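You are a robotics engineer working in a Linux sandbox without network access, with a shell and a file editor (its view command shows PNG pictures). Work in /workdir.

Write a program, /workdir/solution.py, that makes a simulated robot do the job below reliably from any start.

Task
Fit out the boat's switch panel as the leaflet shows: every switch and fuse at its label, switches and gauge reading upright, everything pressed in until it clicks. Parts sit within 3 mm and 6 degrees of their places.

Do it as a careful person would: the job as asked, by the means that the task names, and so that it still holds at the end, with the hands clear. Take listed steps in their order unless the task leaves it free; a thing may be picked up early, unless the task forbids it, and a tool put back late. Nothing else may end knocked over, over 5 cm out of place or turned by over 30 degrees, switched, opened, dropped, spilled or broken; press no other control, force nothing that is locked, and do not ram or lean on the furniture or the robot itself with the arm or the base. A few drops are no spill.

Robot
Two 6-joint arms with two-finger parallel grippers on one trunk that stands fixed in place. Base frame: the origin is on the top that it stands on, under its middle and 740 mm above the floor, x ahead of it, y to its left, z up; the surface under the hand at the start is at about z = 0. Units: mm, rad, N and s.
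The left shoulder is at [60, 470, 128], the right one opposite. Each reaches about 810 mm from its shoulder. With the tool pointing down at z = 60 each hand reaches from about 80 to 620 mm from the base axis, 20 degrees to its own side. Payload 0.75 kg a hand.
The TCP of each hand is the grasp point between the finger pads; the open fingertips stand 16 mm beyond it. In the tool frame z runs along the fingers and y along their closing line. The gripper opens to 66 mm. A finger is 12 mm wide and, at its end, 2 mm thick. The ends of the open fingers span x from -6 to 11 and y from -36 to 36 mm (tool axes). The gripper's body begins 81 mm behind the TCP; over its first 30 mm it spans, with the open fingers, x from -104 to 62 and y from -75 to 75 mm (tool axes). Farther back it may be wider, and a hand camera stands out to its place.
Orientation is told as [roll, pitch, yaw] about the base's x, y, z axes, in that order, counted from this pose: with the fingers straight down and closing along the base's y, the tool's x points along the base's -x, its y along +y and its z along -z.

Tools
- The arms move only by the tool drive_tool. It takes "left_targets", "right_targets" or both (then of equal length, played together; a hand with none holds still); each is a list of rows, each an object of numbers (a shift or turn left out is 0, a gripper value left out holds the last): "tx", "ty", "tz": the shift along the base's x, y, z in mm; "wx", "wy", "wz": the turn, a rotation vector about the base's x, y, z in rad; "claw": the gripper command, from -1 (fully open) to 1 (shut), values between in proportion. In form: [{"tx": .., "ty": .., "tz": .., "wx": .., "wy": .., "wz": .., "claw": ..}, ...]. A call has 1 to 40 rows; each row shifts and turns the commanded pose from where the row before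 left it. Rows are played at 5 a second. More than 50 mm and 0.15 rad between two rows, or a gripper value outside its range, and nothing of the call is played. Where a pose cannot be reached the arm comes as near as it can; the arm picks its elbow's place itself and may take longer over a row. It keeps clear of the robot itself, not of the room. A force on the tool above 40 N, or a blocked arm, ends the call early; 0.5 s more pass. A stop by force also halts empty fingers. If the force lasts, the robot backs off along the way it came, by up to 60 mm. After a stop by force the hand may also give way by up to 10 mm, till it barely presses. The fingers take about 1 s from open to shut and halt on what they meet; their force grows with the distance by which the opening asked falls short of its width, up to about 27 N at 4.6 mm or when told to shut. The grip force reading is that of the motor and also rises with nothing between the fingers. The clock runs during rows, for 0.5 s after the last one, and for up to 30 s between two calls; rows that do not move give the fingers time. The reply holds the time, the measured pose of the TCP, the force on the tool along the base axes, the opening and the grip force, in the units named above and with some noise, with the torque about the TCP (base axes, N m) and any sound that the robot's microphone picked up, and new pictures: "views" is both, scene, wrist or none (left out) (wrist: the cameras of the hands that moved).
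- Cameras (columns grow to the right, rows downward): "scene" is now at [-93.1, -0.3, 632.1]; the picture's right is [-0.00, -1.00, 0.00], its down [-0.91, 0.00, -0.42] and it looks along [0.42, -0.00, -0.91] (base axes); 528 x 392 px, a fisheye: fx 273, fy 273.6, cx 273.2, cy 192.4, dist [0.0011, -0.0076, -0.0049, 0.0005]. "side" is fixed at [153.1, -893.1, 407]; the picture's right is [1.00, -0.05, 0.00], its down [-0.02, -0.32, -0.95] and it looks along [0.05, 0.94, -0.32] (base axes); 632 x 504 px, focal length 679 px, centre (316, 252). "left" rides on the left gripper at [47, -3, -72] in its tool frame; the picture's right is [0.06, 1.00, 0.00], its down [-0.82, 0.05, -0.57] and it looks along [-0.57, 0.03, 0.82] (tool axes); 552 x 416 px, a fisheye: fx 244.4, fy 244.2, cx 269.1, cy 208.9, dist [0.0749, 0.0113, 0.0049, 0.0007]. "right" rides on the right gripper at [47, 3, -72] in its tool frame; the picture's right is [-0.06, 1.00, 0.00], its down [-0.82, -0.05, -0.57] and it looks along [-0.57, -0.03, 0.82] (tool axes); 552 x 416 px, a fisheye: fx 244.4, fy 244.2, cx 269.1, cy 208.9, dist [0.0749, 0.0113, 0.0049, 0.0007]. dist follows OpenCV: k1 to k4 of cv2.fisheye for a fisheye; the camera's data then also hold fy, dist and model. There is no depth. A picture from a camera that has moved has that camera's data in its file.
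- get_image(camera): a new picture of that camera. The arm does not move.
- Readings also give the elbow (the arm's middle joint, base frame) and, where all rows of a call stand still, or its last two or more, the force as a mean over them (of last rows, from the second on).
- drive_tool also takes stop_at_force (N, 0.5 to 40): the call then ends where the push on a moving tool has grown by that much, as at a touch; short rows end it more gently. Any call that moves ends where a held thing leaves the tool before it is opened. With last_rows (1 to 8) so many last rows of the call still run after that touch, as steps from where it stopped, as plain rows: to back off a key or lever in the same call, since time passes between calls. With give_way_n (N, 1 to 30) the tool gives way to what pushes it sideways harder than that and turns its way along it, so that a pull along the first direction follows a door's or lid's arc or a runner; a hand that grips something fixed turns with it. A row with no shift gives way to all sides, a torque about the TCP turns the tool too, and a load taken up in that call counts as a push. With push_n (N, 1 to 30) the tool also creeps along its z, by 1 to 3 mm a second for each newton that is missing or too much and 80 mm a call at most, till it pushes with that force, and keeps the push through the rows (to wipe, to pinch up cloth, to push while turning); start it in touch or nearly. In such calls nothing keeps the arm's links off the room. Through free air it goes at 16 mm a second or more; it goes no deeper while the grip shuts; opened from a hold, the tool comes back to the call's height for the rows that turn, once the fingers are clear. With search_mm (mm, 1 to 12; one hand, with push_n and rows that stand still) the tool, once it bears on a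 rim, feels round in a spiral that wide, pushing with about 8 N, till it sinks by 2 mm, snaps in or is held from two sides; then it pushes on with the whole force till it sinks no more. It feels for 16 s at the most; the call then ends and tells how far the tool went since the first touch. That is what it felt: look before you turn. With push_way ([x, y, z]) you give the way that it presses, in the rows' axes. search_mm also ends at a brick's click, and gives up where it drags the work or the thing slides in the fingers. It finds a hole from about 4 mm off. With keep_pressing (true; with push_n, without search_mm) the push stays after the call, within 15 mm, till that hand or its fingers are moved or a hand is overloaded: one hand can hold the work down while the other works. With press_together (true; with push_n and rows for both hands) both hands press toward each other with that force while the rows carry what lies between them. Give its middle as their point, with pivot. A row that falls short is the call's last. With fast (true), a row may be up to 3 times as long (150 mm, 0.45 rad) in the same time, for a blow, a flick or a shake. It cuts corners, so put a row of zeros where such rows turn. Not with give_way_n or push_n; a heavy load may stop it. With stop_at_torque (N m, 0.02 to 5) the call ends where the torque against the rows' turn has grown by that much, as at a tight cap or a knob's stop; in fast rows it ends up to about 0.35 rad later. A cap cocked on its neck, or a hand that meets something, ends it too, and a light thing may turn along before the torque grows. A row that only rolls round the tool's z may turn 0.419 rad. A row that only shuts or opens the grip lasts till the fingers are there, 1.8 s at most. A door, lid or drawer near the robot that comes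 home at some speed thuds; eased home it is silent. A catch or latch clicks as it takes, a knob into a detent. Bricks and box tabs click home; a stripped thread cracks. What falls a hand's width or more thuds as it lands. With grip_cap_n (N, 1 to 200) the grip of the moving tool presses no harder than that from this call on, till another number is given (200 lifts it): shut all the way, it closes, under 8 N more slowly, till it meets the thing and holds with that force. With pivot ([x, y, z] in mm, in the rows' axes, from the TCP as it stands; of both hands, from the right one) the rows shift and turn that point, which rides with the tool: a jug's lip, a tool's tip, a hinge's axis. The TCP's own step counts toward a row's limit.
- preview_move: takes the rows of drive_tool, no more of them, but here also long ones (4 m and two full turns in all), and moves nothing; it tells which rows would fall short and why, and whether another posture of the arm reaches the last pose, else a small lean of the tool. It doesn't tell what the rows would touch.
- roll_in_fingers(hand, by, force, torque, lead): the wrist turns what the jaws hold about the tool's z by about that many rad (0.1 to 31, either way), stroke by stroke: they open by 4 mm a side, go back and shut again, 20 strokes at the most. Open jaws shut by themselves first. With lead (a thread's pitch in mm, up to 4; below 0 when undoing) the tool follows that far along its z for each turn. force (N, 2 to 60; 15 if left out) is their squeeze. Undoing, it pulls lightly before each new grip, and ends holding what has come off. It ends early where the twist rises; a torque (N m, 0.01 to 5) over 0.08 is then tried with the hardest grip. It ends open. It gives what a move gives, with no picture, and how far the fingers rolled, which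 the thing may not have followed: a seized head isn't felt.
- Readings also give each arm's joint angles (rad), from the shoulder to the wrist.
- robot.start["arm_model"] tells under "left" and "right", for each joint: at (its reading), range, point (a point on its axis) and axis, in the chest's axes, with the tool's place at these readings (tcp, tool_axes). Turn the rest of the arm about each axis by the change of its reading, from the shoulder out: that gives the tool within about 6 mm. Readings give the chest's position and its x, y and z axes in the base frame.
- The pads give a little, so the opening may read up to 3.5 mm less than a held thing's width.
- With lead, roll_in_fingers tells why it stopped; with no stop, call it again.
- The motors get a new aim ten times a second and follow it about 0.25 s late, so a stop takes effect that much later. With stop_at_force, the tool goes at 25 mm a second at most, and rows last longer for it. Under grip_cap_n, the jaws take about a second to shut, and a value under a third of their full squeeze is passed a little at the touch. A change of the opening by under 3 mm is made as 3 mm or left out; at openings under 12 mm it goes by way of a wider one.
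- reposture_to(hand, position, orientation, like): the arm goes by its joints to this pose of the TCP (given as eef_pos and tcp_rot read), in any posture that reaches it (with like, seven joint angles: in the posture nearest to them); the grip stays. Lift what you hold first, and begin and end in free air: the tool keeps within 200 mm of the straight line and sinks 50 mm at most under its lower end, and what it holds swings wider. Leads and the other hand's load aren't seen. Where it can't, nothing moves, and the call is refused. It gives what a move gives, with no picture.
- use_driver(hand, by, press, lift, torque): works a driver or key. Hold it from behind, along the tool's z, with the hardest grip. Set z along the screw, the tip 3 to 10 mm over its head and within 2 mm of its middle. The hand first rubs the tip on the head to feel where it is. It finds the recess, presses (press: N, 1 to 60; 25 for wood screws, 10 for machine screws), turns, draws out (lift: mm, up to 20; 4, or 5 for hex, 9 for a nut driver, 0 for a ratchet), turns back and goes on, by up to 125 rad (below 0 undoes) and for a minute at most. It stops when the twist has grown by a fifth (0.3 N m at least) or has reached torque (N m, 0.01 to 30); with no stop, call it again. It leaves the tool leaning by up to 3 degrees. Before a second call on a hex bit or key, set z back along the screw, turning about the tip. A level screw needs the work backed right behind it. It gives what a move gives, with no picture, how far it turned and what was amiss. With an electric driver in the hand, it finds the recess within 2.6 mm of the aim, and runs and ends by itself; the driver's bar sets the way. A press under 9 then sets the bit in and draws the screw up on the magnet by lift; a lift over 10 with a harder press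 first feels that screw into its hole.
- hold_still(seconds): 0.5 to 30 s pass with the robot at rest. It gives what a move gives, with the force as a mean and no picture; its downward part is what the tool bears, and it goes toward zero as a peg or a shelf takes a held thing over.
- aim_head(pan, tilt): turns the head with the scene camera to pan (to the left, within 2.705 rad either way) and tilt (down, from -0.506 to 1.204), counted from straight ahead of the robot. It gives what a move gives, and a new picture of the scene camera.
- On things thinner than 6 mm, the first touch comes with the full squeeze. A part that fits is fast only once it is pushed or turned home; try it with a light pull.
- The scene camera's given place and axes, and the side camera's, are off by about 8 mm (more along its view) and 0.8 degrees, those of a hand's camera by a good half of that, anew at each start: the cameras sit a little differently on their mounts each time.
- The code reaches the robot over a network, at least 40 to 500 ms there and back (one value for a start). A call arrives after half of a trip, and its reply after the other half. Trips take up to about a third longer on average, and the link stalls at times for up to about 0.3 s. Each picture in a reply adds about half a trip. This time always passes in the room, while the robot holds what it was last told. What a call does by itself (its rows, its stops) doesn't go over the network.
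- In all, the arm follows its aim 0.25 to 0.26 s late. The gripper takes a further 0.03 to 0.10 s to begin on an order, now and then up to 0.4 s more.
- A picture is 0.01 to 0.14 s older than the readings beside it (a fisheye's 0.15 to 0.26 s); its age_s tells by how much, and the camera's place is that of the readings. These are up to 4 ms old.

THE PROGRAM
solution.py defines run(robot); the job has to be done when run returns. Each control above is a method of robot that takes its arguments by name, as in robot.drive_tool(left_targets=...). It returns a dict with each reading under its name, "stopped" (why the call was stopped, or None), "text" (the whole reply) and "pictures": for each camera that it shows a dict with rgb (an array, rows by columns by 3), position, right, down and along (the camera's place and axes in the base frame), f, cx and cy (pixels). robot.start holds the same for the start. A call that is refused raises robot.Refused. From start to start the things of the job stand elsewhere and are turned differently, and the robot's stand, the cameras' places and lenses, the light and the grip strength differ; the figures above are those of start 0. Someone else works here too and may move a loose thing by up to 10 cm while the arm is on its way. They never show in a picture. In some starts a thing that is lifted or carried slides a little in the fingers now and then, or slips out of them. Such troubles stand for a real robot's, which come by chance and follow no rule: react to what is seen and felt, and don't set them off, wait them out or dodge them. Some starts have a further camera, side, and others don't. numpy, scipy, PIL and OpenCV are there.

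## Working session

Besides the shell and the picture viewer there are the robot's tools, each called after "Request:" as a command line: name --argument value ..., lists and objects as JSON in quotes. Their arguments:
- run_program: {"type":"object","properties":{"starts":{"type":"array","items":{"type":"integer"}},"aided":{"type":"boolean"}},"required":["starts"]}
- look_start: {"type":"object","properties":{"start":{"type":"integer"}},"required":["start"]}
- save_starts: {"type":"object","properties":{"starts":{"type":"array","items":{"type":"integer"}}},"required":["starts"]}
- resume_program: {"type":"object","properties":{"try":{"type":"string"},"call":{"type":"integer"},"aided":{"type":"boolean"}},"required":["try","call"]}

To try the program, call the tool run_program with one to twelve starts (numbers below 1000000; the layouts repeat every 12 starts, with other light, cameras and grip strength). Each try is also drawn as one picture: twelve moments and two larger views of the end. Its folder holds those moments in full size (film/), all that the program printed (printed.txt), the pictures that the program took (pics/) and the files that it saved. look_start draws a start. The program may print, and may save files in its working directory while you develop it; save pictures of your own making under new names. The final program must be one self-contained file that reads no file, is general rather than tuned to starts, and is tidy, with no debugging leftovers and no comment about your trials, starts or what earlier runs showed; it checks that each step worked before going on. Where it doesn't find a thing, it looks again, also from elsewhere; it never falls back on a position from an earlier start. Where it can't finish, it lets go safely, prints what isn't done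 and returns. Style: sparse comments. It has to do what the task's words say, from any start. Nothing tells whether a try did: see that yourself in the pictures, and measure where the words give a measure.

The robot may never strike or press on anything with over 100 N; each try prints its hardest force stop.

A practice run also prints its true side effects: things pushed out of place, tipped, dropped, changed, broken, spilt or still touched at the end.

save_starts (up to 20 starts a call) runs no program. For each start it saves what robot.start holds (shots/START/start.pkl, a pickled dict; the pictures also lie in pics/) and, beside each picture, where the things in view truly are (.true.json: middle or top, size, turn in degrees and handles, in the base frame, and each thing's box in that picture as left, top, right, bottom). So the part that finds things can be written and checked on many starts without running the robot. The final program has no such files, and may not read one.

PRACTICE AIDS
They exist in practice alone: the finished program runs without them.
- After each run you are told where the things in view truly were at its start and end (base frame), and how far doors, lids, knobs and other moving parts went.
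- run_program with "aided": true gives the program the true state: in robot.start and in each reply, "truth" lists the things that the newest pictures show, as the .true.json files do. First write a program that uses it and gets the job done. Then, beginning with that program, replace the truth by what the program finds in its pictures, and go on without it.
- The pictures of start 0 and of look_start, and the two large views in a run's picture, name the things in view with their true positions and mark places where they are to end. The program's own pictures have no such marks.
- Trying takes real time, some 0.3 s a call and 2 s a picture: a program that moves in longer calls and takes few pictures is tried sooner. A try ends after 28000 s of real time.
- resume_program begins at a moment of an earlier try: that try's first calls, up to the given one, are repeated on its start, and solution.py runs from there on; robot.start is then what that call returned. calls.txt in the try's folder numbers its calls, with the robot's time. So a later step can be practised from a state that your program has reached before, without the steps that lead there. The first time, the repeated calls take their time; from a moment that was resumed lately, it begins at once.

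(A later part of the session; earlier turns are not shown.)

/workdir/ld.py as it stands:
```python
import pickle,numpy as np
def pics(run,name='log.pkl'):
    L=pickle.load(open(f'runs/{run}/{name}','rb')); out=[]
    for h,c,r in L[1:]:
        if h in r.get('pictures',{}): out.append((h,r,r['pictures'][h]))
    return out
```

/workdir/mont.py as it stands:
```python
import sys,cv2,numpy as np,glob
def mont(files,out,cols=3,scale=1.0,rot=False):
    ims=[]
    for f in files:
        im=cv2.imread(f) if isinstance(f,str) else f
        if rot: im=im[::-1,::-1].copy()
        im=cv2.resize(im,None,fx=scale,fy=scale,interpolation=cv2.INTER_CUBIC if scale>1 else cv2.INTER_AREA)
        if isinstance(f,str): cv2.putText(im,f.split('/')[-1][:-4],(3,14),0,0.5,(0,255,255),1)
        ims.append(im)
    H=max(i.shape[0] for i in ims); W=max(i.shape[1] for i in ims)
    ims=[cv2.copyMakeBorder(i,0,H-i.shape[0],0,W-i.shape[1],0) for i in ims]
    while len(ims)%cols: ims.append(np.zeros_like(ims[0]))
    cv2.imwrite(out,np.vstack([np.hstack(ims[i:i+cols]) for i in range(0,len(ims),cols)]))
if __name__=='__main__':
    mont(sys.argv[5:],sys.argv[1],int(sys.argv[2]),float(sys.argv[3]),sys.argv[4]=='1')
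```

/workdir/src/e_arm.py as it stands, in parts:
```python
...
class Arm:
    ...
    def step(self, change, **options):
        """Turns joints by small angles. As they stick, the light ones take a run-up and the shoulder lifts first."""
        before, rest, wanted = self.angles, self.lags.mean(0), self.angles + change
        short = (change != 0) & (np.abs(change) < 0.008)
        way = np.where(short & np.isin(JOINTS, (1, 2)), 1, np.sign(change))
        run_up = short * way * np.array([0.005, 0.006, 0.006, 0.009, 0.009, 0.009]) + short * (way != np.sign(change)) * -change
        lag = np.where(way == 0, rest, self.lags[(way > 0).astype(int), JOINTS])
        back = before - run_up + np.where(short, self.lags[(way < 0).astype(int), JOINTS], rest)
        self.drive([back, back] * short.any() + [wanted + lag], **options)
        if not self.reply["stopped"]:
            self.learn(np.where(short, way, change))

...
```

```bash
cd /workdir && cat src/b_vision.py src/c_models.py
```

```text
# ---------------------------------------------------------------- pictures and solid models

class Picture:
    def __init__(self, data):
        self.rgb = np.ascontiguousarray(data["rgb"])
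        self.image = self.rgb.astype(np.float32)
        axes = np.array([data["right"], data["down"], data["along"]]).T
        self.pose = frame(Rotation.from_matrix(axes).as_matrix(), data["position"])
        self.focal = np.array([data["f"], data.get("fy", data["f"])])
        self.centre = np.array([data["cx"], data["cy"]])
        self.size = np.array(self.rgb.shape[1::-1])
        self.angles = np.linspace(0, 1.45, 2000)
        if data.get("model") == "fisheye":
            self.radii = self.angles * np.polyval([*data["dist"][::-1], 1], self.angles ** 2)
        else:
            self.radii = np.tan(self.angles)

    def project(self, p):
        r = np.hypot(p[..., 0], p[..., 1]) + 1e-9
        radius = np.interp(np.arctan2(r, p[..., 2]), self.angles, self.radii, right=9.0)
        return p[..., :2] * (radius / r)[..., None] * self.focal + self.centre

    def rays(self, pixels):
        xy = (np.asarray(pixels, float) - self.centre) / self.focal
        r = np.hypot(xy[..., 0], xy[..., 1])[..., None] + 1e-9
        angle = np.interp(r, self.radii, self.angles)
        return np.concatenate([np.sin(angle) * xy / r, np.cos(angle)], -1)

    def shows(self, pixels, margin=4):
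        within = np.all((pixels > margin) & (pixels < self.size - 1 - margin), -1)
        return within & (np.linalg.norm(pixels - self.size / 2, axis=-1) < 0.53 * self.size[0] - margin)

    def sample(self, pixels):
        p = pixels.astype(np.float32)
        return cv2.remap(self.image, p[..., 0], p[..., 1], cv2.INTER_CUBIC, borderMode=cv2.BORDER_REPLICATE)


class Solid:
    """A convex body between two outlines, less its holes. Only bodies with a weight are tracked."""

    def __init__(self, low, high, colour, side=None, holes=(), weight=1.0):
        n = len(low)
        self.corners = np.vstack([low, high])
        self.middle = self.corners.mean(0)
        self.radius = np.linalg.norm(self.corners - self.middle, axis=1).max()
        after = np.roll(np.arange(n), -1)
        normals = [np.cross(low[n // 3] - low[0], low[2 * n // 3] - low[0]),
                   np.cross(high[n // 3] - high[0], high[2 * n // 3] - high[0]),
                   *np.cross(high[after] - low, high - low[after])]
        anchors = np.vstack([low[0], high[0], (low + high[after]) / 2])
        self.normals = unit(np.array(normals))
        self.normals *= np.sign(np.sum(self.normals * (anchors - self.middle), 1))[:, None]
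        self.offsets = np.sum(self.normals * anchors, 1)
        self.colours = np.array([colour, colour] + [colour if side is None else side] * n, float)
        self.holes, self.weight = holes, weight
        i = np.arange(n)
        self.edges = np.vstack([np.c_[i, after, 0 * i, i + 2], np.c_[i + n, after + n, 0 * i + 1, i + 2],
                                np.c_[after, after + n, i + 2, after + 2]])
        self.smooth = np.sum(self.normals[self.edges[:, 2]] * self.normals[self.edges[:, 3]], 1) > 0.7

    def span(self, eye, rays):
        slope = rays @ self.normals.T
        t = (self.offsets - self.normals @ eye) / np.where(np.abs(slope) < 1e-9, 1e-9, slope)
        front, back = np.where(slope < -1e-9, t, -1e9), np.where(slope < -1e-9, 1e9, t)
        return front.max(1), back.min(1), front.argmax(1), back.argmin(1)

    def cast(self, eye, rays, up):
        near, far, face, _ = self.span(eye, rays)
        colour, normal = self.colours[face], self.normals[face]
        for hole in self.holes:
            enter, leave, _, wall = hole.span(eye, rays)
            inside = (enter <= near + 1e-3) & (near < leave)
            near[inside], colour[inside] = leave[inside], hole.colours[wall[inside]]
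            normal[inside] = -hole.normals[wall[inside]]
        near[(near >= far) | (near < 0)] = np.inf
        return near, colour * (0.62 + 0.38 * np.clip(normal @ up, -0.3, 1))[:, None]

    def outline(self, eye, spacing, hole=False):
        """Points on the edges that can show from the eye, and the edges' directions."""
        facing = (self.normals @ eye > self.offsets)[self.edges[:, 2:]]
        chosen = np.where(self.smooth, facing[:, 0] != facing[:, 1], hole | facing.any(1))
        a, b = self.corners[self.edges[chosen, 0]], self.corners[self.edges[chosen, 1]]
        length = np.linalg.norm(b - a, axis=1)
        at = np.arange(spacing / 2, length.sum(), spacing)
        k = np.searchsorted(np.cumsum(length), at)
        part = (at - (np.cumsum(length) - length)[k]) / length[k]
        return a[k] + part[:, None] * (b - a)[k], unit(b - a)[k]


def oblong(x, y, z, at=(0, 0), corner=0.0):
    if corner:
        angles = (np.arange(4)[:, None] + np.linspace(0, 1, 4)).ravel() * PI / 2
        signs = np.repeat([[1, 1], [-1, 1], [-1, -1], [1, -1]], 4, 0)
        xy = signs * (x / 2 - corner, y / 2 - corner) + corner * np.c_[np.cos(angles), np.sin(angles)]
    else:
        xy = np.array([[1, 1], [-1, 1], [-1, -1], [1, -1]]) * (x / 2, y / 2)
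    return np.c_[xy + at, np.full(len(xy), z)]


def circle(diameter, z, at=(0, 0), n=32):
    angles = np.arange(n) * 2 * PI / n
    radius = diameter / 2 * (1 + PI ** 2 / (3 * n * n))
    return np.c_[at[0] + radius * np.cos(angles), at[1] + radius * np.sin(angles), np.full(n, z)]


def box(x, y, z0, z1, colour, at=(0, 0), corner=0.0, **more):
    return Solid(oblong(x, y, z0, at, corner), oblong(x, y, z1, at, corner), colour, **more)


def disc(diameter, z0, z1, colour, at=(0, 0), n=32, **more):
    return Solid(circle(diameter, z0, at, n), circle(diameter, z1, at, n), colour, **more)


def render(scene, rays, up, ground):
    """Depth, colour and number of the model that each ray meets. Poses are in the camera's frame."""
    depth, owner = np.full(len(rays), np.inf), np.full(len(rays), -1)
    colour = np.tile(np.asarray(ground, float), (len(rays), 1))
    for number, (solids, pose) in enumerate(scene):
        eye, local = inverse(pose)[:3, 3], rays @ pose[:3, :3]
        for solid in solids:
            to = solid.middle - eye
            reach = to @ to - solid.radius ** 2
            near = np.flatnonzero(local @ to > np.sqrt(reach)) if reach > 0 else np.arange(len(rays))
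            if len(near):
                t, c = solid.cast(eye, local[near], up @ pose[:3, :3])
                first = t < depth[near]
                depth[near[first]], colour[near[first]], owner[near[first]] = t[first], c[first], number
    return depth, colour, owner


def tint(rgb):
    """What is left of a colour without its brightness."""
    logs = np.log(np.asarray(rgb, np.float32) + 30)
    return logs - logs.mean(-1, keepdims=True)


class Edges:
    """Compares the picture with the model's expected look across each of its visible edges."""

    def __init__(self, picture, solids, pose, others, up, ground, reach, spacing=7.0):
        eye, scene = inverse(pose)[:3, 3], [(solids, pose), *others]
        found = [(np.zeros((0, 3)), np.zeros((0, 3)), np.zeros(0))]
        for solid in solids:
            for body in (solid, *solid.holes):
                if body.weight:
                    pixel = max(np.linalg.norm(body.middle - eye), 60) / picture.focal[0]
                    step = np.clip(body.radius / 9, 3.5 * pixel, spacing * pixel)
                    points, ways = body.outline(eye, step, body is not solid)
                    found.append((points, ways, np.full(len(points), body.weight)))
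        points, ways, weight = (np.concatenate(x) for x in zip(*found))
        seen = apply(pose, points)
        keep = picture.shows(picture.project(seen), 6)
        keep[keep] = render(scene, unit(seen[keep]), up, ground)[0] > np.linalg.norm(seen[keep], axis=1) - 0.6
        points, ways, weight = points[keep], ways[keep], weight[keep]
        self.picture, self.points, self.weight = picture, points, weight
        if len(points) == 0:
            return
        pixels = picture.project(apply(pose, points))
        along = unit(picture.project(apply(pose, points + 0.1 * ways)) - pixels)
        across = along[:, ::-1] * (1, -1)

        def line(half):
            return pixels[:, None] + np.arange(-half + 0.25, half, 0.5)[:, None] * across[:, None]

        colours = render(scene, picture.rays(line(6)).reshape(-1, 3), up, ground)[1].reshape(len(points), -1, 3)
        tints = tint(colours[:, 11:13])
        tinted = np.linalg.norm(tints[:, 1] - tints[:, 0], axis=1) > 0.27
        shaded = ~tinted & (np.linalg.norm(tints, axis=2).min(1) > 0.35)

        def features(rgb):
            return np.where(tinted[:, None, None], 130 * (tint(rgb) + 0.25 * np.log(rgb + 30).mean(2, keepdims=True)), rgb)

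        middle = np.linalg.norm(np.diff(features(colours[:, 11:13]), axis=1)[:, 0], axis=1) * ~shaded
        blurred = gaussian_filter1d(colours ** 2.2, 1.35, 1, mode="nearest") ** (1 / 2.2)  # lenses blur light
        model = np.diff(gaussian_filter1d(features(blurred), 1.2, 1, mode="nearest"), axis=1)[:, 4:-4]
        real = sum(picture.sample(line(reach + 4) + k * along[:, None]) for k in (-1.5, 0, 1.5)) / 3
        real = np.diff(gaussian_filter1d(features(np.maximum(real, 0)), 1.0, 1, mode="nearest"), axis=1)
        window = np.exp(-0.5 * (np.arange(-7, 8) / 3.6) ** 2)
        windows = np.lib.stride_tricks.sliding_window_view(real, 15, axis=1)
        overlap = np.einsum("nsck,nkc,k->ns", windows, model, window)
        energy = convolve1d(np.sum(real ** 2, 2), window, axis=1)[:, 7:-7]
        expected = np.sum(model ** 2, 2) @ window
        score = overlap / np.sqrt((energy + 0.15 * expected[:, None] + 8) * (expected[:, None] + 1e-6))
        score *= np.minimum(1, 1.6 * np.sqrt((expected[:, None] + 8) / (energy + 8))) ** 0.5
        keep = middle > 18
        self.points, self.pixels, self.across = points[keep], pixels[keep], across[keep]
        self.weight = (weight * np.minimum(1, middle / 90))[keep]
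        self.score, self.overlap, self.reach = score[keep], overlap[keep], reach

    def offsets(self, pose):
        return np.sum((self.picture.project(apply(pose, self.points)) - self.pixels) * self.across, 1)

    def match(self, pose, width):
        """For each edge point: how far off the nearest good match lies, and how good it is."""
        now, steps = self.offsets(pose), np.arange(-self.reach, self.reach + 0.25, 0.5)
        peak = np.zeros(self.score.shape, bool)
        peak[:, 1:-1] = (self.overlap[:, 1:-1] >= self.overlap[:, 2:]) & (self.overlap[:, 1:-1] > self.overlap[:, :-2])
        good = peak * np.clip((self.score - 0.4) / 0.4, 0, 1)
        k = np.clip((good / (1 + ((steps - now[:, None]) / width) ** 2)).argmax(1), 1, len(steps) - 2)
        rows = np.arange(len(k))
        a, b, c = (self.overlap[rows, k + j] for j in (-1, 0, 1))
        return steps[k] + 0.25 * np.clip((c - a) / (2 * b - a - c + 1e-9), -1, 1) - now, good[rows, k]


class Fit:
    """A model's pose in the camera's frame, from a guess and its covariance (in the model's frame)."""

    def __init__(self, picture, solids, guess, covariance, others=(), up=None, ground=(165, 160, 140),
                 reaches=(8, 4, 3), start=None):
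        up = guess[:3, 2] if up is None else up
        prior = np.linalg.inv(covariance)
        self.pose, self.quality, self.support = guess if start is None else start, 0.0, 0.0
        self.information = np.zeros((6, 6))
        for reach in reaches:
            edges = Edges(picture, solids, self.pose, others, up, ground, reach, 4.0 + reach * 0.6)
            if len(edges.points) < 5:
                self.quality = self.support = 0.0
                return
            base = edges.offsets(self.pose)
            slopes = np.array([(edges.offsets(self.pose @ pose_of(d)) - base) / d.sum()
                               for d in np.diag([0.05] * 3 + [0.001] * 3)]).T
            for width in np.geomspace(reach * 0.6, max(0.7, reach * 0.2), 5):
                error, good = edges.match(self.pose, width)
                weight = edges.weight * good / (1 + (error / width) ** 2) ** 2
                self.information = (slopes.T * weight) @ slopes / max(width, 0.8) ** 2
                pull = (slopes.T * weight) @ error / max(width, 0.8) ** 2
                pull += prior @ vector_of(inverse(self.pose) @ guess)
                self.pose = self.pose @ pose_of(np.linalg.solve(self.information + prior, pull))
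        error, good = edges.match(self.pose, 1.0)
        self.edges, self.error, self.weight = edges, error, weight
        self.support = np.sum(edges.weight * good * (np.abs(error) < 1.2))
        self.quality = self.support / edges.weight.sum()
        self.covariance = np.linalg.inv(self.information + prior)


# ---------------------------------------------------------------- the things, measured in mm

TABLE = (160, 152, 132)
BLACK = (38, 38, 39)
DARK = (46, 46, 46)
STEEL = (178, 176, 170)
PLATE_Z = 48.0
COLUMNS = -113.0 + 42.0 * np.arange(5)
COLOURS = {"red": (160, 48, 45), "white": (200, 203, 200), "blue": (45, 90, 165), "green": (35, 115, 60),
           "yellow": (180, 155, 25), "orange": (185, 115, 35), "purple": (100, 58, 145)}
LABELS = {"orange": (166, 111, 37), "purple": (98, 64, 133), "red": (158, 51, 49), "yellow": (171, 148, 33),
          "blue": (59, 112, 178)}


def panel_model():
    """Origin in the middle of the plate's face, x along its writing."""
    solids, holes = [], [disc(29.2, -3, 0, (62, 64, 66), (107, y)) for y in (29, -29)]
    for x, colour in zip(COLUMNS, LABELS.values()):
        holes.append(box(22, 38.2, -4, 1, BLACK, (x, 10), weight=0))
        solids.append(box(29.1, 49.1, 0, 1.45, (44, 44, 45), (x, 10), side=(35, 35, 35),
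                          holes=[box(22, 38.2, -3.1, 1.45, (40, 40, 40), (x, 10))]))
        solids.append(box(27.1, 13.1, 0, 10.1, (43, 43, 43), (x, -32), side=(32, 32, 32),
                          holes=[box(20.4, 6.6, 7, 10.1, (32, 32, 32), (x, -32)),
                                 box(16.3, 2.6, 1, 7, (8, 8, 8), (x, -32))]))
        solids.append(box(30.05, 13.15, -0.02, 0.02, colour, (x, -49.5), corner=2))
    solids.append(box(292, 119.6, -3, 0, (73, 77, 82), side=(85, 88, 92), holes=holes))
    solids += [box(15, 120, 6 - PLATE_Z, -3, (140, 112, 78), (x, 0), side=(110, 85, 55), weight=0) for x in (-141, 141)]
    solids.append(box(290, 112, -PLATE_Z, 6.1 - PLATE_Z, (72, 60, 43), weight=0))
    solids.append(box(320, 128, -PLATE_Z, 6 - PLATE_Z, (124, 106, 77), side=(130, 108, 75), weight=0))
    return solids


def finger_model(opening):
    solids = []
    for side in (1, -1):
        def put(points):
            return (np.array(points, float) + (0, opening / 2, 0)) * (1, side, 1)

        ring = circle(20, 0, (17, -52), 10)[:, [0, 2, 1]]
        solids += [Solid(put([[9.05, -0.18, 16], [-1.55, -0.18, 16], [-1.55, -0.08, 16], [9.05, -0.08, 16]]),
                         put([[22, 7.24, -56], [-27.7, 7.24, -56], [-27.7, 35.6, -56], [22, 35.6, -56]]), BLACK),
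                   Solid(put(ring + (0, 6.5, 0)), put(ring + (0, 32, 0)), BLACK, weight=0),
                   Solid(put(oblong(46, 22, -56, (-3, 18))), put(oblong(46, 22, -95, (-3, 18))), BLACK, weight=0)]
    return solids


def rounded(x, y, z0, z1, corner, bevel, colour):
    return [box(x, y, z0, z1 - bevel, colour, corner=corner),
            Solid(oblong(x, y, z1 - bevel, corner=corner), oblong(x - 2 * bevel, y - 2 * bevel, z1, corner=corner - bevel), colour)]


def switch_model(colour):
    return [box(20, 35.6, 0, 22.3, DARK), box(23.9, 43.9, 22.3, 24, DARK, corner=1), *rounded(22.2, 39, 24.6, 35.4, 2.8, 2.4, colour),
            box(11.4, 4.2, 35.38, 35.42, (70, 70, 70), (0, 12.6), weight=0.4)]


def fuse_model(colour):
    return rounded(19.2, 5.2, 7, 19, 1.4, 0.9, colour) + [box(5.2, 0.8, 0, 7, (130, 128, 124), (x, 0), weight=0) for x in (-4.7, 4.7)]


def gauge_model():
    return [disc(28.1, 0, 22.4, DARK), disc(35.5, 22.4, 32.4, STEEL, weight=0.15), disc(34.5, 32.4, 33.4, (228, 228, 230))]


def outlet_model():
    return [disc(28.3, 0, 29.6, (50, 50, 50)), disc(35.9, 29.6, 38.2, (62, 62, 64), holes=[disc(21.8, 10, 38.2, (22, 22, 22))])]


def cap_model(colour):
    return [disc(19.3, 0, 7.8, colour), disc(29.9, 7.8, 10, colour), disc(13.3, 10, 22.2, colour)]


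PANEL = panel_model()


def top_view(solids, half, step):
    x, y = np.meshgrid(np.arange(-half[0], half[0] + 1e-6, step / 2), np.arange(-half[1], half[1] + 1e-6, step / 2))
    above = shift(z=5000) @ turn(x=PI)
    rays = unit(apply(inverse(above), np.c_[x.ravel(), y.ravel(), 0 * x.ravel()]))
    colours = render([(solids, inverse(above))], rays, np.array([0, 0, -1.0]), TABLE)[1]
    return cv2.GaussianBlur(colours.reshape(*x.shape, 3).astype(np.float32), (0, 0), 1.2)[::2, ::2]


def plan_view(picture, camera, plane, half, step, hidden=()):
    """The picture as it falls on the xy plane of a frame, and where that is valid."""
    x, y = np.meshgrid(np.arange(-half[0], half[0] + 1e-6, step), np.arange(-half[1], half[1] + 1e-6, step))
    points = apply(inverse(camera) @ plane, np.stack([x, y, 0 * x], -1))
    pixels = picture.project(points)
    valid = picture.shows(pixels)
    if hidden:
        valid[valid] = render(hidden, unit(points[valid]), np.zeros(3), TABLE)[2] < 0
    return picture.sample(pixels), valid


def match_from_above(picture, camera, solids, half, around, reach, yaws, step, hidden=()):
    """Score and pose of the best match of a model's top view within reach of a pose."""
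    def features(image):
        grey = image.mean(2, keepdims=True)
        return np.concatenate([grey, 2.5 * (image - grey)], 2).astype(np.float32)

    template, best = features(top_view(solids, half, step)), (-1.0, around)
    reach = step * np.ceil(reach / step)
    for yaw in yaws:
        plane = around @ turn(z=yaw)
        view, valid = plan_view(picture, camera, plane, np.add(half, reach), step, hidden)
        if valid.sum() < 50:
            continue
        view[~valid] = np.median(view[valid], 0)
        _, score, _, at = cv2.minMaxLoc(cv2.matchTemplate(features(view), template, cv2.TM_CCOEFF_NORMED))
        if score > best[0]:
            best = score, plane @ shift(at[0] * step - reach, at[1] * step - reach)
    return best


def find_panel(picture):
    args = picture, picture.pose, PANEL, (156, 66)
    score, pose = match_from_above(*args, shift(200, 0, PLATE_Z), 330, np.radians(np.arange(0, 360, 5)), 3.0)
    score, pose = match_from_above(*args, pose, 12, np.radians(np.arange(-4, 4.1, 1)), 1.5)
    return score, pose
```

```bash
cd /workdir && cat exlib.py ex12.py quiet.py dev.py
```

```text
import pickle
np.set_printoptions(precision=2,suppress=True,linewidth=200)
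DEG=np.array([1,1,1,57.3,57.3,57.3])
def fitmount(pic,h,w):
    g=inverse(MOUNTS[h]); A=adjoint(MOUNTS[h]); cov=A@spread(3.5,3.5,6,.006,.006,.006)@A.T
    return max((Fit(pic,finger_model(w),g,cov,up=-g[:3,2],reaches=(20,10,5,3),start=shift(*d)@g) for d in [(0,0,0),(6,0,0),(-6,0,0),(0,6,0),(0,-6,0)]),key=lambda f:f.support)
def jpath(a,T):
    q0,q1=a.links.joints(a.pose),a.links.joints(T); n=int(max(np.linalg.norm(T[:3,3]-a.pose[:3,3])/28,np.abs(q1-q0).max()/0.09))+2; out=[]
    for s in np.linspace(0,1,n+1)[1:]:
        N=a.links.tool(q0+(q1-q0)*s); N[2,3]=max(N[2,3],a.pose[2,3]*(1-s)+s*T[2,3]); out.append(N)
    return out
def go(a,T,**kw):
    p=a.follow(jpath(a,T),rest=2,**kw)
    if a.reply['stopped'] or 'out of reach' in a.reply['text']: print('!!',a.reply['text'][-200:])
    return p
def seepanel(cal,a,pic,others=()):
    o=[a.fingers(),*others]; D=cal.doubt(a); G=cal.panel
    if np.sqrt(np.trace(D[:3,:3]))>3: sc,G=match_from_above(pic,a.camera,PANEL,(156,66),G,40,np.radians(np.arange(-9,9.1,1.5)),2.0,o); f=Fit(pic,PANEL,inverse(a.camera)@G,spread(8,8,8,.05,.05,.03),o,reaches=(14,8,4,3))
    else: f=Fit(pic,PANEL,inverse(a.camera)@G,4*D+spread(.5,.5,.5,.003,.003,.003),o,reaches=(6,3))
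    e=vector_of(inverse(cal.panel)@a.camera@f.pose)*DEG
    if f.quality>0.62 and f.support>80: cal.add(a,f)
    if cal.views[5:] or 0: print('panel q %.2f sup %d'%(f.quality,f.support),e,'sd',np.sqrt(np.diag(D))*DEG)
    return f
def setup(robot,hands=HANDS):
    arms=[Arm(robot,h) for h in HANDS]
    for a,s in zip(arms,(1,-1)):
        a.home=flat(250,s*430,-s*0.3,200)@DOWN; pic=go(a,a.home,look=True); a.mount=inverse(fitmount(pic,a.hand,a.opening).pose)
    r=robot.aim_head(pan=0,tilt=1.2); sc,P=find_panel(Picture(r['pictures']['scene'])); cal=Calibration(arms,P); cal.truth={t['name']:t for t in r.get('truth',[])}
    for a,s in zip(arms,(1,-1)):
        if a.hand not in hands: continue
        for dx,dy,z,yaw,rx,ry in ((0,190,140,-1.57,0,-.3),(-50,110,115,-.4,.15,-.2),(30,80,115,-2.4,-.15,0),(-20,20,120,0,0,.1),(0,90,110,-1.5,0,.1)):
            T=flat(P[0,3]+dx,P[1,3]+s*dy,s*yaw,z)@turn(x=rx,y=ry)@DOWN
            seepanel(cal,a,go(a,T,look=True))
        print(a.offsets*57.3); go(a,a.home)
    return arms,cal
def sound(a): 
    t=a.reply['text']; return t[t.index('head pan'):].split('\n',1)[-1].replace('\n',' | ') if t.count('\n',t.index('head pan')) else ''
STATES=[]; HEARD=[]
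_note=Arm.note
def note(self,reply):
    _note(self,reply)
    if hasattr(self,'aim'): STATES.append((self.hand,self.aim,self.reading,self.force,np.array(reply[self.hand+'_torque']),np.array(reply[self.hand+'_joint angles'])))
    if 'heard' in reply['text']: HEARD.append(reply['text'][reply['text'].index('heard'):][:60]); print('   ***',HEARD[-1],[k for k in reply if 'hear' in k])
Arm.note=note
def clear(a,poses):
    rows=[];A=a.aim
    for T in poses:
        T=a.links.tool(a.links.joints(T)-a.offsets)
        rows.append(dict(zip(("tx","ty","tz","wx","wy","wz"),np.r_[T[:3,3]-A[:3,3],vector_of(T@inverse(A))[3:]].tolist()))); A=T
    return 'every row' in a.robot.preview_move(**{a.hand+'_targets':rows})['text']
def run(robot):
    arms,cal=setup(robot,('right',)); L,a=arms; log=[]; placed=[]
    J=[(c+' fuse',fuse_model(COLOURS[c]),12,16,t,(x,-32,1),7,0) for c,x,t in zip(LABELS,COLUMNS,(.38,.3,0,0,0))]
    J+=[('volt gauge',gauge_model(),27,48,-.3,(107,29,-24),24,.1),('power outlet',outlet_model(),32,48,0,(107,-29,-30),30,.1),('rubber dust cap',cap_model(COLOURS['red']),13,28,0,(107,-29,0.8),7.8,.1)]
    try:
      for name,S,tip,op,phi,at,depth,lean in J:
        print('==',name); t=cal.truth[name]; fuse='fuse' in name; X=shift(1.5,0)@flat(*t['centre'][:2],np.radians(t['yaw']),t['foot_top_z'][0])
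        spin=0 if fuse else {'volt':np.radians(-132-t['yaw']),'powe':np.radians(-140-t['yaw']),'rubb':np.radians(-150-t['yaw'])}[name[:4]]
        def look(tag):
            pic=a.relax(look=True); log.append((name,tag,a.pose,a.mount,a.opening,a.reply['pictures'][a.hand])); return pic
        def truth(): return [(t['centre'],t['yaw'],t['tilt'],t['foot_top_z']) for t in a.reply.get('truth',[]) if t['name']==name]
        def grasp(X): return X@turn(z=PI+spin)@shift(z=tip+5.3*abs(np.sin(phi))+3*np.cos(phi))@turn(y=-phi)@DOWN@shift(-3.5,0,-13)
        G=grasp(X)
        while not clear(a,[shift(z=120)@G,shift(z=-3)@G]): phi-=0.1; G=grasp(X); print('phi',phi)
        go(a,shift(z=170-G[2,3])@G,opening=op); a.follow(a.line(shift(z=22)@G,12)); a.settle(shift(z=20)@G,2.0); pic=look('pre')
        f=Fit(pic,S,inverse(a.camera)@X,spread(2,2,.4,.005,.005,.03 if fuse else .001),[a.fingers()]+fuse*[([box(50,180,-7,7,(165,135,100),weight=0)],inverse(a.camera)@X)],ground=TABLE); d=vector_of(inverse(X)@a.camera@f.pose); print('pre q %.2f'%f.quality,d*DEG); X=a.camera@f.pose
        G=grasp(X); a.follow(a.line(shift(z=1)@G,5)); a.settle(G,1.0); a.relax(opening=0,rest=6); hold=inverse(a.pose)@X; print('grip',a.opening,vector_of(inverse(G)@a.pose)*DEG)
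        a.follow(a.line(shift(z=35)@a.pose,6)); pic=look('held')
        def inhand(pic,hold,others):
            A=adjoint(inverse(hold)@shift(3,0,13)); g=inverse(a.mount)@hold
            f=Fit(pic,S,g,A@spread(1,.5,.4,.01,.02,.02)@A.T,[a.fingers(),*others],inverse(a.camera)[:3,2],TABLE); print('  hold q %.2f'%f.quality,vector_of(inverse(g)@f.pose)*DEG,truth()); return a.mount@f.pose
        hold=inhand(pic,hold,[]); a.follow(a.line(shift(z=150-a.pose[2,3])@a.pose))
        def tool(z,lean=0,side=0): return cal.panel@shift(*at)@turn(z=spin)@shift(0,-side,depth+z)@turn(x=-lean)@turn(z=-spin)@inverse(hold)
        go(a,tool(45)); a.follow(a.line(tool(9,lean),8)); a.settle(tool(8,lean),2.0); pic=look('above'); held=(S,inverse(a.mount)@hold); O=[(s,inverse(a.camera)@cal.panel@p) for s,p in placed]
        seepanel(cal,a,pic,[held]+O); hold=inhand(pic,hold,[(PANEL,inverse(a.camera)@cal.panel)]+O)
        def where(): return vector_of(inverse(cal.panel@shift(*at)@turn(z=spin))@a.pose@hold@turn(z=spin))*DEG
        def state(tag): print('  ',tag,where(),a.force,a.opening)
        bias=7*lean; P=hold[:3,3]; ax=cal.panel@turn(z=spin)
        for attempt in range(6):
            z0=4+14*lean; n=len(STATES); a.follow(a.line(tool(z0,lean,bias),3)); ok=a.settle(tool(z0,lean,bias),1.4); n1=len(STATES)
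            off=a.trim(P,(tool(-1.5*fuse,lean,bias)@hold)[:3,3]); state('hover %.1f %.2f n=%d+%d'%(ok,off,n1-n,len(STATES)-n1))
            a.dip(where()[2]-depth,0.008 if fuse else 0.012); state('dip')
            if not fuse and where()[2]>depth-3:
                a.bear(tool(where()[2]-depth,lean,0),P,[ax[:3,:3]@(0,s,-6) for s in (.5,1,1.5,2)]); state('side')
            if where()[2]<depth-(0.8 if fuse else 2.5): break
        if not fuse: z=where()[2]-depth; a.follow([tool(z+s*(2-depth-z),lean*max(0,1-2*s)) for s in np.linspace(0.1,1,8)],free=False); state('deep')
        n=len(HEARD); z=lambda:where()[2]-depth
        for F in (6,10,14,18):
            a.bear(tool(z()),P,[(0,0,-F)],rest=2); print('   F',F,where(),a.force[2])
            if len(HEARD)>n: break
        for k in range(8):
            if len(HEARD)>n: break
            e=-where()[:2]; d=[(np.sign(e[0]),0),(0,np.sign(e[1]))][k//2%2] if k%2==0 else -np.array(d); F=(14,18)[k//4]; L=(6,9)[k//4]*(1 if d[0] else .5)
            a.bear(tool(z()),P,[ax[:3,:3]@(d[0]*L*s,d[1]*L*s,-F) for s in np.linspace(0,1,6)],rest=1); print('   w',d,where(),a.force[2])
        a.relax(); a.drive(opening=a.opening+10,rest=4); a.follow(a.line(a.pose@shift(z=-25),6)); look('out'); placed.append((S,shift(*at)))
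        print('  ',truth()); a.follow(a.line(shift(z=150-a.pose[2,3])@a.pose))
    finally: pickle.dump((log,cal.panel,STATES,robot.start),open('log.pkl','wb'))

_run=run
def run(robot):
    import sys
    with open('out.txt','w') as sys.stdout: _run(robot)
    sys.stdout=sys.__stdout__
import glob,pickle,sys,json
import numpy as np
np.set_printoptions(precision=2,suppress=True,linewidth=200)
for f in sorted(glob.glob('/workdir/src/[a-y]_*.py')): exec(compile(open(f).read(),f,'exec'))
from mont import mont
from ld import pics
def draw(pic,fit=None,k=2,crop=None,g=0.7,pts=None):
    im=(255*(pic.rgb[...,::-1]/255.)**g).astype(np.uint8); im=cv2.resize(im,None,fx=k,fy=k,interpolation=cv2.INTER_CUBIC)
    for f in (fit if isinstance(fit,list) else [fit]):
        if f is None or not hasattr(f,'edges'): continue
        px=pic.project(apply(f.pose,f.edges.points))
        for p,w,w0 in zip(px,f.weight,f.edges.weight):
            cv2.circle(im,tuple(np.round(((p+.5)*k-.5)*16).astype(int)),20,(0,255,0) if w>0.3*w0 else (0,0,255),-1,cv2.LINE_AA,4)
    if pts is not None:
        for p in pts: cv2.circle(im,tuple(np.round(((p+.5)*k-.5)*16).astype(int)),20,(255,255,0),-1,cv2.LINE_AA,4)
    if crop is not None:
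        (x,y),w=np.round(np.array(crop[:2])*k).astype(int),int(crop[2]*k)
        x=np.clip(x,0,im.shape[1]); y=np.clip(y,0,im.shape[0])
        im=cv2.copyMakeBorder(im,w,w,w,w,0)[y:y+2*w,x:x+2*w]
    return im[::-1,::-1].copy()
def synth(pic,scene,up,ground=(165,160,140)):
    px=np.stack(np.meshgrid(np.arange(pic.size[0]),np.arange(pic.size[1])),-1)
    return np.clip(render(scene,pic.rays(px).reshape(-1,3),up,ground)[1],0,255).reshape(*px.shape[:2],3).astype(np.uint8)
def sample_ids(build,D,fit):
    """how each edge point moves with the dimensions: returns dict name -> (n,3) derivative"""
    def bodies(S): return [b for s in S for b in (s,*s.holes)]
    B=bodies(build(D)); P=fit.edges.points
    A=np.vstack([b.corners[b.edges[:,0]] for b in B]); Bb=np.vstack([b.corners[b.edges[:,1]] for b in B])
    ok=np.concatenate([np.full(len(b.edges),b.weight>0) for b in B])
    d=Bb-A; t=np.clip(np.einsum('nec,ec->ne',P[:,None]-A,d)/(np.sum(d*d,1)+1e-12),0,1)
    dist=np.linalg.norm(P[:,None]-A-t[...,None]*d,axis=2)+(~ok)*9; e=dist.argmin(1); t=t[np.arange(len(P)),e]
    return e,t
def edge_table(S):
    B=[b for s in S for b in (s,*s.holes)]
    return np.vstack([b.corners[b.edges[:,0]] for b in B]),np.vstack([b.corners[b.edges[:,1]] for b in B])
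def bundle(build,D,free,views,iters=4,sig=3.0,verbose=True,reaches=(4,3)):
    """views: list of dict(pic,pose,cov,guess,others,up); updates D and poses"""
    for it in range(iters):
        S=build(D); A0,B0=edge_table(S); dT={}
        for n in free:
            A1,B1=edge_table(build({**D,n:D[n]+0.02})); dT[n]=((A1-A0)/0.02,(B1-B0)/0.02)
        H=np.eye(len(free))/sig**2; g=np.zeros(len(free)); Q=[]; R=[]
        for v in views:
            f=Fit(v['pic'],S,v.get('guess',v['pose']),v['cov'],v.get('others',()),v.get('up'),reaches=reaches,start=v['pose'],**({'ground':v['ground']} if 'ground' in v else {})); v['pose']=f.pose; v['fit']=f; Q.append(f.quality)
            if not hasattr(f,'edges'): continue
            E=f.edges; e,t=sample_ids(build,D,f); base=E.offsets(f.pose)
            Jp=np.array([(E.offsets(f.pose@pose_of(d))-base)/d.sum() for d in np.diag([0.05]*3+[0.001]*3)]).T
            Jd=[]
            for n in free:
                dp=dT[n][0][e]*(1-t[:,None])+dT[n][1][e]*t[:,None]
                Jd.append((np.sum((E.picture.project(apply(f.pose,E.points+0.02*dp))-E.pixels)*E.across,1)-base)/0.02)
            Jd=np.array(Jd).T; err,good=E.match(f.pose,1.0); w=E.weight*good/(1+(err/1.2)**2)**2/0.64
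            pr=np.linalg.inv(v['cov']); Hpp=(Jp.T*w)@Jp+pr; Hpd=(Jp.T*w)@Jd; gp=(Jp.T*w)@err+pr@vector_of(inverse(f.pose)@v.get('guess',v['pose']))
            H+=(Jd.T*w)@Jd-Hpd.T@np.linalg.solve(Hpp,Hpd); g+=(Jd.T*w)@err-Hpd.T@np.linalg.solve(Hpp,gp)
            R.append(np.sqrt(np.sum(w*err**2)/(w.sum()+1e-9)))
        dx=np.linalg.solve(H,g)
        for n,x in zip(free,dx): D[n]+=x
        if verbose: print(it,'q',np.round(np.mean(Q),3),'rms',np.round(np.mean(R),3),'step',np.abs(dx).max().round(2))
    sd=np.sqrt(np.diag(np.linalg.inv(H)))
    if verbose: print(' '.join(f'{n}={D[n]:.2f}({s:.2f})' for n,s in zip(free,sd)))
    return D
def colours(views,S):
    """median real colour for each rendered colour"""
    from collections import defaultdict
    A=defaultdict(list)
    for v in views:
        pic=v['pic']; px=np.stack(np.meshgrid(np.arange(pic.size[0]),np.arange(pic.size[1])),-1)
        d,c,o=render([(S,v['pose']),*v.get('others',())],pic.rays(px).reshape(-1,3),v['pose'][:3,2] if v.get('up') is None else v['up'],(0,0,0))
        key=(np.round(c/3).astype(int)@[1,256,65536]*(o==0)).reshape(px.shape[:2]).astype(np.float32)
        ok=(cv2.erode(key,np.ones((3,3)))==cv2.dilate(key,np.ones((3,3))))&(key>0)&pic.shows(px,10)
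        for k in np.unique(key[ok]): A[int(k)].append(pic.rgb[ok&(key==k)])
    for k,x in sorted(A.items(),key=lambda a:-sum(map(len,a[1])))[:24]:
        x=np.vstack(x); print([k%256*3,k//256%256*3,k//65536*3],len(x),np.median(x,0),end=' | ')
    print()
def read(r,h): return frame(Rotation.from_euler('xyz',r[h+'_tcp_rot']).as_matrix(),r[h+'_eef_pos'])@DOWN
NOM=MOUNTS
def fitmount(pic,h,w):
    g=inverse(NOM[h]); A=adjoint(NOM[h]); cov=A@spread(3.5,3.5,6,.006,.006,.006)@A.T
    return max((Fit(pic,finger_model(w),g,cov,up=-g[:3,2],reaches=(20,10,5,3),start=shift(*d)@g) for d in [(0,0,0),(6,0,0),(-6,0,0),(0,6,0),(0,-6,0)]),key=lambda f:f.support)
DEG=np.array([1,1,1,57.3,57.3,57.3])
```

```bash
cd /workdir && sed -i 's/\[back, back\] \* short.any()/[back, back] * int(short.any())/' src/e_arm.py && sed -i 's/disc(28.1, 0, 22.4, DARK), disc(35.5, 22.4, 32.4, STEEL, weight=0.15), disc(34.5, 32.4, 33.4/disc(28.1, 0, 23.2, DARK), disc(35.5, 23.2, 33.0, STEEL, weight=0.15), disc(34.5, 33.0, 34.0/; s/disc(28.3, 0, 29.6, (50, 50, 50)), disc(35.9, 29.6, 38.2, (62, 62, 64), holes=\[disc(21.8, 10, 38.2/disc(28.3, 0, 30, (50, 50, 50)), disc(35.9, 30, 38.7, (62, 62, 64), holes=[disc(21.8, 10, 38.7/' src/c_models.py && cat src/[a-e]_*.py exlib.py ex12.py quiet.py > solution.py
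```

```text
(no output)
```

Request:
run_program --starts '[0]' --aided true

```text
start 0: the program ran to its end; ended at 760 s after 440 calls; force stops 0; side effects: none; picture: runs/022_start0/film.png
truly, at the start (base frame, mm): red rocker switch middle [89.0, 114.0, 18.0], turned -53.0 degrees; white rocker switch middle [100.0, 169.0, 18.0], turned -85.0 degrees; blue rocker switch middle [118.0, 238.0, 18.0], turned -56.0 degrees; green rocker switch middle [321.0, 84.0, 18.0], turned -105.0 degrees; yellow rocker switch middle [329.0, 135.0, 18.0], turned -108.0 degrees; orange fuse middle [214.0, -266.0, 17.0], turned -94.0 degrees; purple fuse middle [281.0, -271.0, 17.0], turned -94.0 degrees; red fuse middle [146.0, -262.0, 17.0], turned -94.0 degrees; yellow fuse middle [248.0, -269.0, 17.0], turned -94.0 degrees; blue fuse middle [180.0, -264.0, 17.0], turned -94.0 degrees; volt gauge middle [164.0, -344.0, 17.0], turned -104.0 degrees; power outlet middle [223.0, -339.0, 20.0], turned -101.0 degrees; rubber dust cap middle [336.0, -349.0, 12.0], turned -66.0 degrees; switch panel leaflet middle [488.0, -34.0, 133.0], turned -96.0 degrees; fuse stand middle [214.0, -266.0, 7.0], turned -4.0 degrees
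truly, at the end (base frame, mm): red rocker switch middle [89.0, 114.0, 18.0], turned -53.0 degrees; white rocker switch middle [100.0, 169.0, 18.0], turned -85.0 degrees; blue rocker switch middle [118.0, 238.0, 18.0], turned -56.0 degrees; green rocker switch middle [321.0, 84.0, 18.0], turned -105.0 degrees; yellow rocker switch middle [329.0, 135.0, 18.0], turned -108.0 degrees; orange fuse middle [183.0, 72.0, 59.0], turned -91.0 degrees; purple fuse middle [183.0, 30.0, 59.0], turned -89.0 degrees; red fuse middle [183.0, -12.0, 59.0], turned -90.0 degrees; yellow fuse middle [183.0, -54.0, 59.0], turned -92.0 degrees; blue fuse middle [183.0, -96.0, 59.0], turned -92.0 degrees; volt gauge middle [244.0, -148.0, 41.0], turned -89.0 degrees; power outlet middle [186.0, -148.0, 38.0], turned -85.0 degrees; rubber dust cap middle [186.0, -148.0, 61.0], turned -90.0 degrees; fuse stand middle [217.0, -263.0, 7.0], turned -3.0 degrees; switch panel leaflet middle [488.0, -34.0, 133.0], turned -96.0 degrees
```

```bash
cd /workdir && cat runs/022_start0/out.txt | tr -s ' ' | grep -v "^panel\|hold q\|^pre"
```

```text
[ 0.34 0.32 -0.24 -1.65 -0.27 -5.21]
== orange fuse
grip 3.8 [-0.98 -0.66 -0.68 0.14 -0.35 0.47]
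 hover 0.4 0.52 n=1+8 [-0.65 -0.23 7.57 0.1 0.34 0.28] [-0.2 2.6 0.4] 3.8
 dip [-0.34 -0.32 5.46 0.12 0.13 0.36] [-1.4 -5.2 5.1] 3.8
 F 6 [ 0.61 -0.23 3.62 0.82 -0.41 0.56] 8.54
 F 10 [ 0.59 -0.29 2.82 0.89 -0.55 0.83] 11.38
 F 14 [ 0.62 -0.2 2.77 1.43 -0.67 1.03] 18.43
 F 18 [ 0.63 -0.17 2.8 1.69 -0.71 1.21] 22.3
 *** heard: snap ['heard']
 w (np.float64(-1.0), 0) [-0.2 -0.44 -0.32 0.34 -0.14 0.41] 18.7
 [([183.0, 72.0, 59.0], -91.0, 1, [49.0, 68.0])]
== purple fuse
grip 3.8 [-1.53 0.75 0.19 -0.13 -0.3 -0.14]
 hover 1.6 0.29 n=7+5 [-0.79 0.45 10.72 0.24 0.4 -0.82] [-3. -9.4 -3.9] 3.8
 dip [-0.67 0.33 6.4 0.03 0.02 -0.86] [-1.8 -8.9 2.6] 3.8
 hover 1.3 0.17 n=3+1 [-0.6 0.05 10.87 -0.08 -0.29 -0.13] [-0.2 -2. -0.1] 3.8
 dip [-0.41 0.33 6.84 -0.29 -0.6 -0.15] [-2.4 -5.7 3.3] 3.8
 hover 1.3 0.17 n=4+3 [-0.87 0.2 13.76 -0.15 0.22 -0.32] [-2.3 -6.8 -4. ] 3.8
 dip [-0.73 0.14 6.83 -0.42 -0.37 -0.43] [ -3.9 -11.7 -0.5] 3.8
 hover 1.9 1.45 n=7+12 [-2.72 1.55 21.65 -0.42 0.42 1.56] [ 1.4 4.8 -1. ] 3.8
 dip [-0.89 0.38 6.62 -0.94 -1.22 1.65] [-3.3 -7.3 2.5] 3.8
 hover 1.0 0.34 n=1+9 [-1.3 0.47 13.91 -0.8 0.17 -0.92] [-1. -2.5 -3.4] 3.8
 dip [-0.91 0.14 6.47 -1.2 -0.51 -1.12] [ -3. -10.9 3. ] 3.8
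 hover 0.9 0.23 n=5+0 [-0.55 0.02 10.96 -0.25 0.2 -0.55] [2.6 9.1 2.2] 3.8
 dip [-0.79 0.03 6.74 -0.38 -0.07 -0.64] [-1.1 -4. 4.7] 3.8
 F 6 [ 0.79 0.05 3.88 0.07 -0.07 0.03] 11.11
 F 10 [ 0.78 0.02 3.81 0.4 -0.08 0.37] 12.9
 F 14 [ 0.71 0.12 3.36 0.97 -0.22 0.84] 17.38
 F 18 [ 0.71 0.2 3.4 1.32 -0.27 1.06] 19.74
 *** heard: snap ['heard']
 w (np.float64(-1.0), 0) [-0.03 0.16 0.06 -0.01 -0.01 -0.01] 19.4
 [([183.0, 30.0, 59.0], -89.0, 1, [49.0, 68.0])]
== red fuse
grip 3.8 [-0.58 -0.82 -0.66 -0.16 -0.05 0.15]
 hover 1.2 0.97 n=1+12 [-0.7 1.13 9.85 0.15 0.27 0.04] [0. 0.2 0.2] 3.8
 dip [-0.59 0.05 5.65 -0. -0.12 0.12] [-1.8 -8.5 5.4] 3.8
 F 6 [-0.42 0.29 3.15 0.1 0.13 0.15] 15.35
 F 10 [-0.44 0.21 3.07 0.33 0.12 0.24] 19.55
 F 14 [-0.45 -0.05 2.28 0.41 0.14 0.36] 22.87
 F 18 [-0.34 -0.02 2.19 0.48 0.11 0.39] 25.73
 *** heard: snap ['heard']
 w (np.float64(1.0), 0) [ 0.54 0.42 -0.38 1.24 -0.57 1.01] 15.6
 [([183.0, -12.0, 59.0], -90.0, 0, [49.0, 68.0])]
== yellow fuse
grip 3.8 [-0.29 -0.03 0.51 0.1 0.03 -0.1 ]
 hover 1.3 0.81 n=3+12 [-0.22 0.12 12.43 0.04 -0.23 -1.9 ] [-0.4 -0.4 0.3] 3.8
 dip [ 0.24 0.12 5.35 -0.14 -0.94 -1.9 ] [ -3.1 -10.4 5. ] 3.8
 F 6 [ 0.16 -0.12 2.93 0.02 -0.39 -0.26] 15.01
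 F 10 [ 0.19 -0.16 2.82 0.16 -0.04 -0.09] 19.34
 *** heard: snap ['heard']
 F 14 [ 0.73 -0.19 -0.07 0.1 -0.32 -0.1 ] 21.26
 [([183.0, -54.0, 59.0], -92.0, 0, [49.0, 68.0])]
== blue fuse
grip 3.8 [ 0.7 -0.61 0.1 -0.05 0.08 -0.21]
 hover 0.9 0.89 n=1+12 [-0.25 0.83 11.79 -2.61 0.98 -1.83] [-2.1 -5.8 -2.3] 3.8
 dip [-0.09 0.1 7.59 -2.86 0.49 -1.78] [-2.3 -4.9 0.7] 3.8
 hover 1.2 0.27 n=6+1 [-1.23 0.2 11.72 -0.04 0.48 0.59] [ 0. 0.8 -1.1] 3.8
 dip [-1.39 -0.05 7.33 -0.12 -0.01 0.69] [-1.1 -2.6 4.1] 3.8
 hover 1.0 0.19 n=1+12 [-1.13 0.18 12.57 1.16 0.03 0.27] [ 1.6 1.2 -4.3] 3.8
 dip [-0.36 -0.34 6.98 0.92 -0.71 0.26] [-1. -7.1 2.5] 3.8
 hover 1.4 0.36 n=3+12 [-1.73 0.59 14.53 0.94 0.28 0.75] [-0.7 1. -2.9] 3.8
 dip [-0.38 0.04 6.75 0.61 -0.81 0.72] [-2.1 -8.1 1.7] 3.8
 hover 1.1 1.45 n=5+12 [-2.8 0.69 14.38 -0.23 0.85 -1.5 ] [ 0.4 0.6 -2.5] 3.8
 dip [-1.52 -0.23 6.29 -0.67 -0.28 -1.56] [-2.8 -6.2 3.4] 3.8
 hover 1.2 0.56 n=2+12 [-1.44 0.9 13.01 -0.14 0.51 -0.44] [ 0.2 -0.5 -3.2] 3.8
 dip [-0.65 -0.04 6.53 -0.45 -0.44 -0.36] [-2.9 -6.2 2.7] 3.8
 F 6 [-0.3 -0.05 4.14 -0.01 -0.01 -0.02] 11.55
 F 10 [-0.21 -0.05 3.96 0.19 -0.03 0.07] 15.97
 F 14 [-0.26 -0.05 3.86 0.21 0.07 0.07] 17.87
 *** heard: snap ['heard']
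 F 18 [ 0.59 -0.21 0.78 0.27 -0.27 0.21] 18.54
 [([183.0, -96.0, 59.0], -92.0, 0, [49.0, 68.0])]
== volt gauge
grip 34.6 [ 0.57 -0.94 0.77 0.09 0.16 0.84]
 hover 0.7 0.16 n=1+5 [-0.78 -0.67 28.66 -5.6 0.02 -0.31] [-2.1 -2.5 -1.3] 34.6
 dip [ 0.53 -0.93 21.05 -5.67 -1.09 -0.35] [-3.2 -4.9 3.3] 34.6
 side [-0.07 -0.61 13.73 -4.49 -0.45 1.35] [-2.9 9.9 6. ] 34.6
 deep [-0.01 -0.18 1.52 -0.31 0.05 -0.07] [1.1 2.4 5.5] 34.6
 F 6 [-0.26 -0.28 0.41 -0.31 0.15 -0.06] 14.72
 *** heard: snap ['heard']
 F 10 [-0.55 -0.37 -0.71 -0.3 0.3 -0.08] 19.69
 [([244.0, -148.0, 41.0], -89.0, 0, [24.0, 58.0])]
== power outlet
grip 34.6 [-0.17 -0.71 -0.11 0.03 0.07 0.22]
 hover 1.4 0.26 n=1+4 [-1.3 -0.79 35.16 -6.02 0.51 0.83] [-1.8 -1.4 -2.4] 34.2
 dip [ 0.8 0.37 25.39 -5.7 -1.06 0.76] [-2. -2.7 0.5] 34.6
 deep [ 0.19 -0.17 2.3 -0.29 -0.07 -0.13] [1.5 3.3 5.4] 34.2
 F 6 [0.09 0.1 0.73 0.13 0.08 0.44] 10.88
 F 10 [-0.13 0.27 0.24 0.33 0.16 0.43] 17.66
 F 14 [-0.11 0.43 0.14 0.34 0.15 0.54] 20.16
 F 18 [-0.16 0.51 -0.16 0.34 0.14 0.59] 23.93
 w (np.float64(1.0), 0) [ 1.27 -0.3 -0.3 -0.41 -0.4 -0.53] 14.5
 *** heard: snap ['heard']
 w [-1. -0.] [-0.54 -0.08 -2.35 0.64 0.54 0.7 ] 27.7
 [([186.0, -148.0, 38.0], -85.0, 0, [18.0, 57.0])]
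== rubber dust cap
grip 12.2 [-0.63 -0.67 0.17 0.05 -0.07 -0.37]
 hover 0.3 0.31 n=1+6 [-0.92 -1.87 14.43 -6.72 -0.57 -0.18] [ 0.2 3.9 -0.1] 12.5
 dip [ 0.01 -0.17 3.06 -5.15 -1.62 -0.22] [-2.2 -3.1 2.8] 12.5
 deep [-0.15 -0.55 1.26 -0.01 -0.2 0.1 ] [-1.7 -5.1 -0.8] 12.5
 F 6 [-0.16 -0.26 0.67 -0.01 -0.12 0.18] 13.07
 *** heard: snap ['heard']
 F 10 [ 0.22 -0.13 -0.42 0.21 0.14 0.28] 15.87
 [([186.0, -148.0, 61.0], -90.0, 0, [49.0, 72.0])]
```

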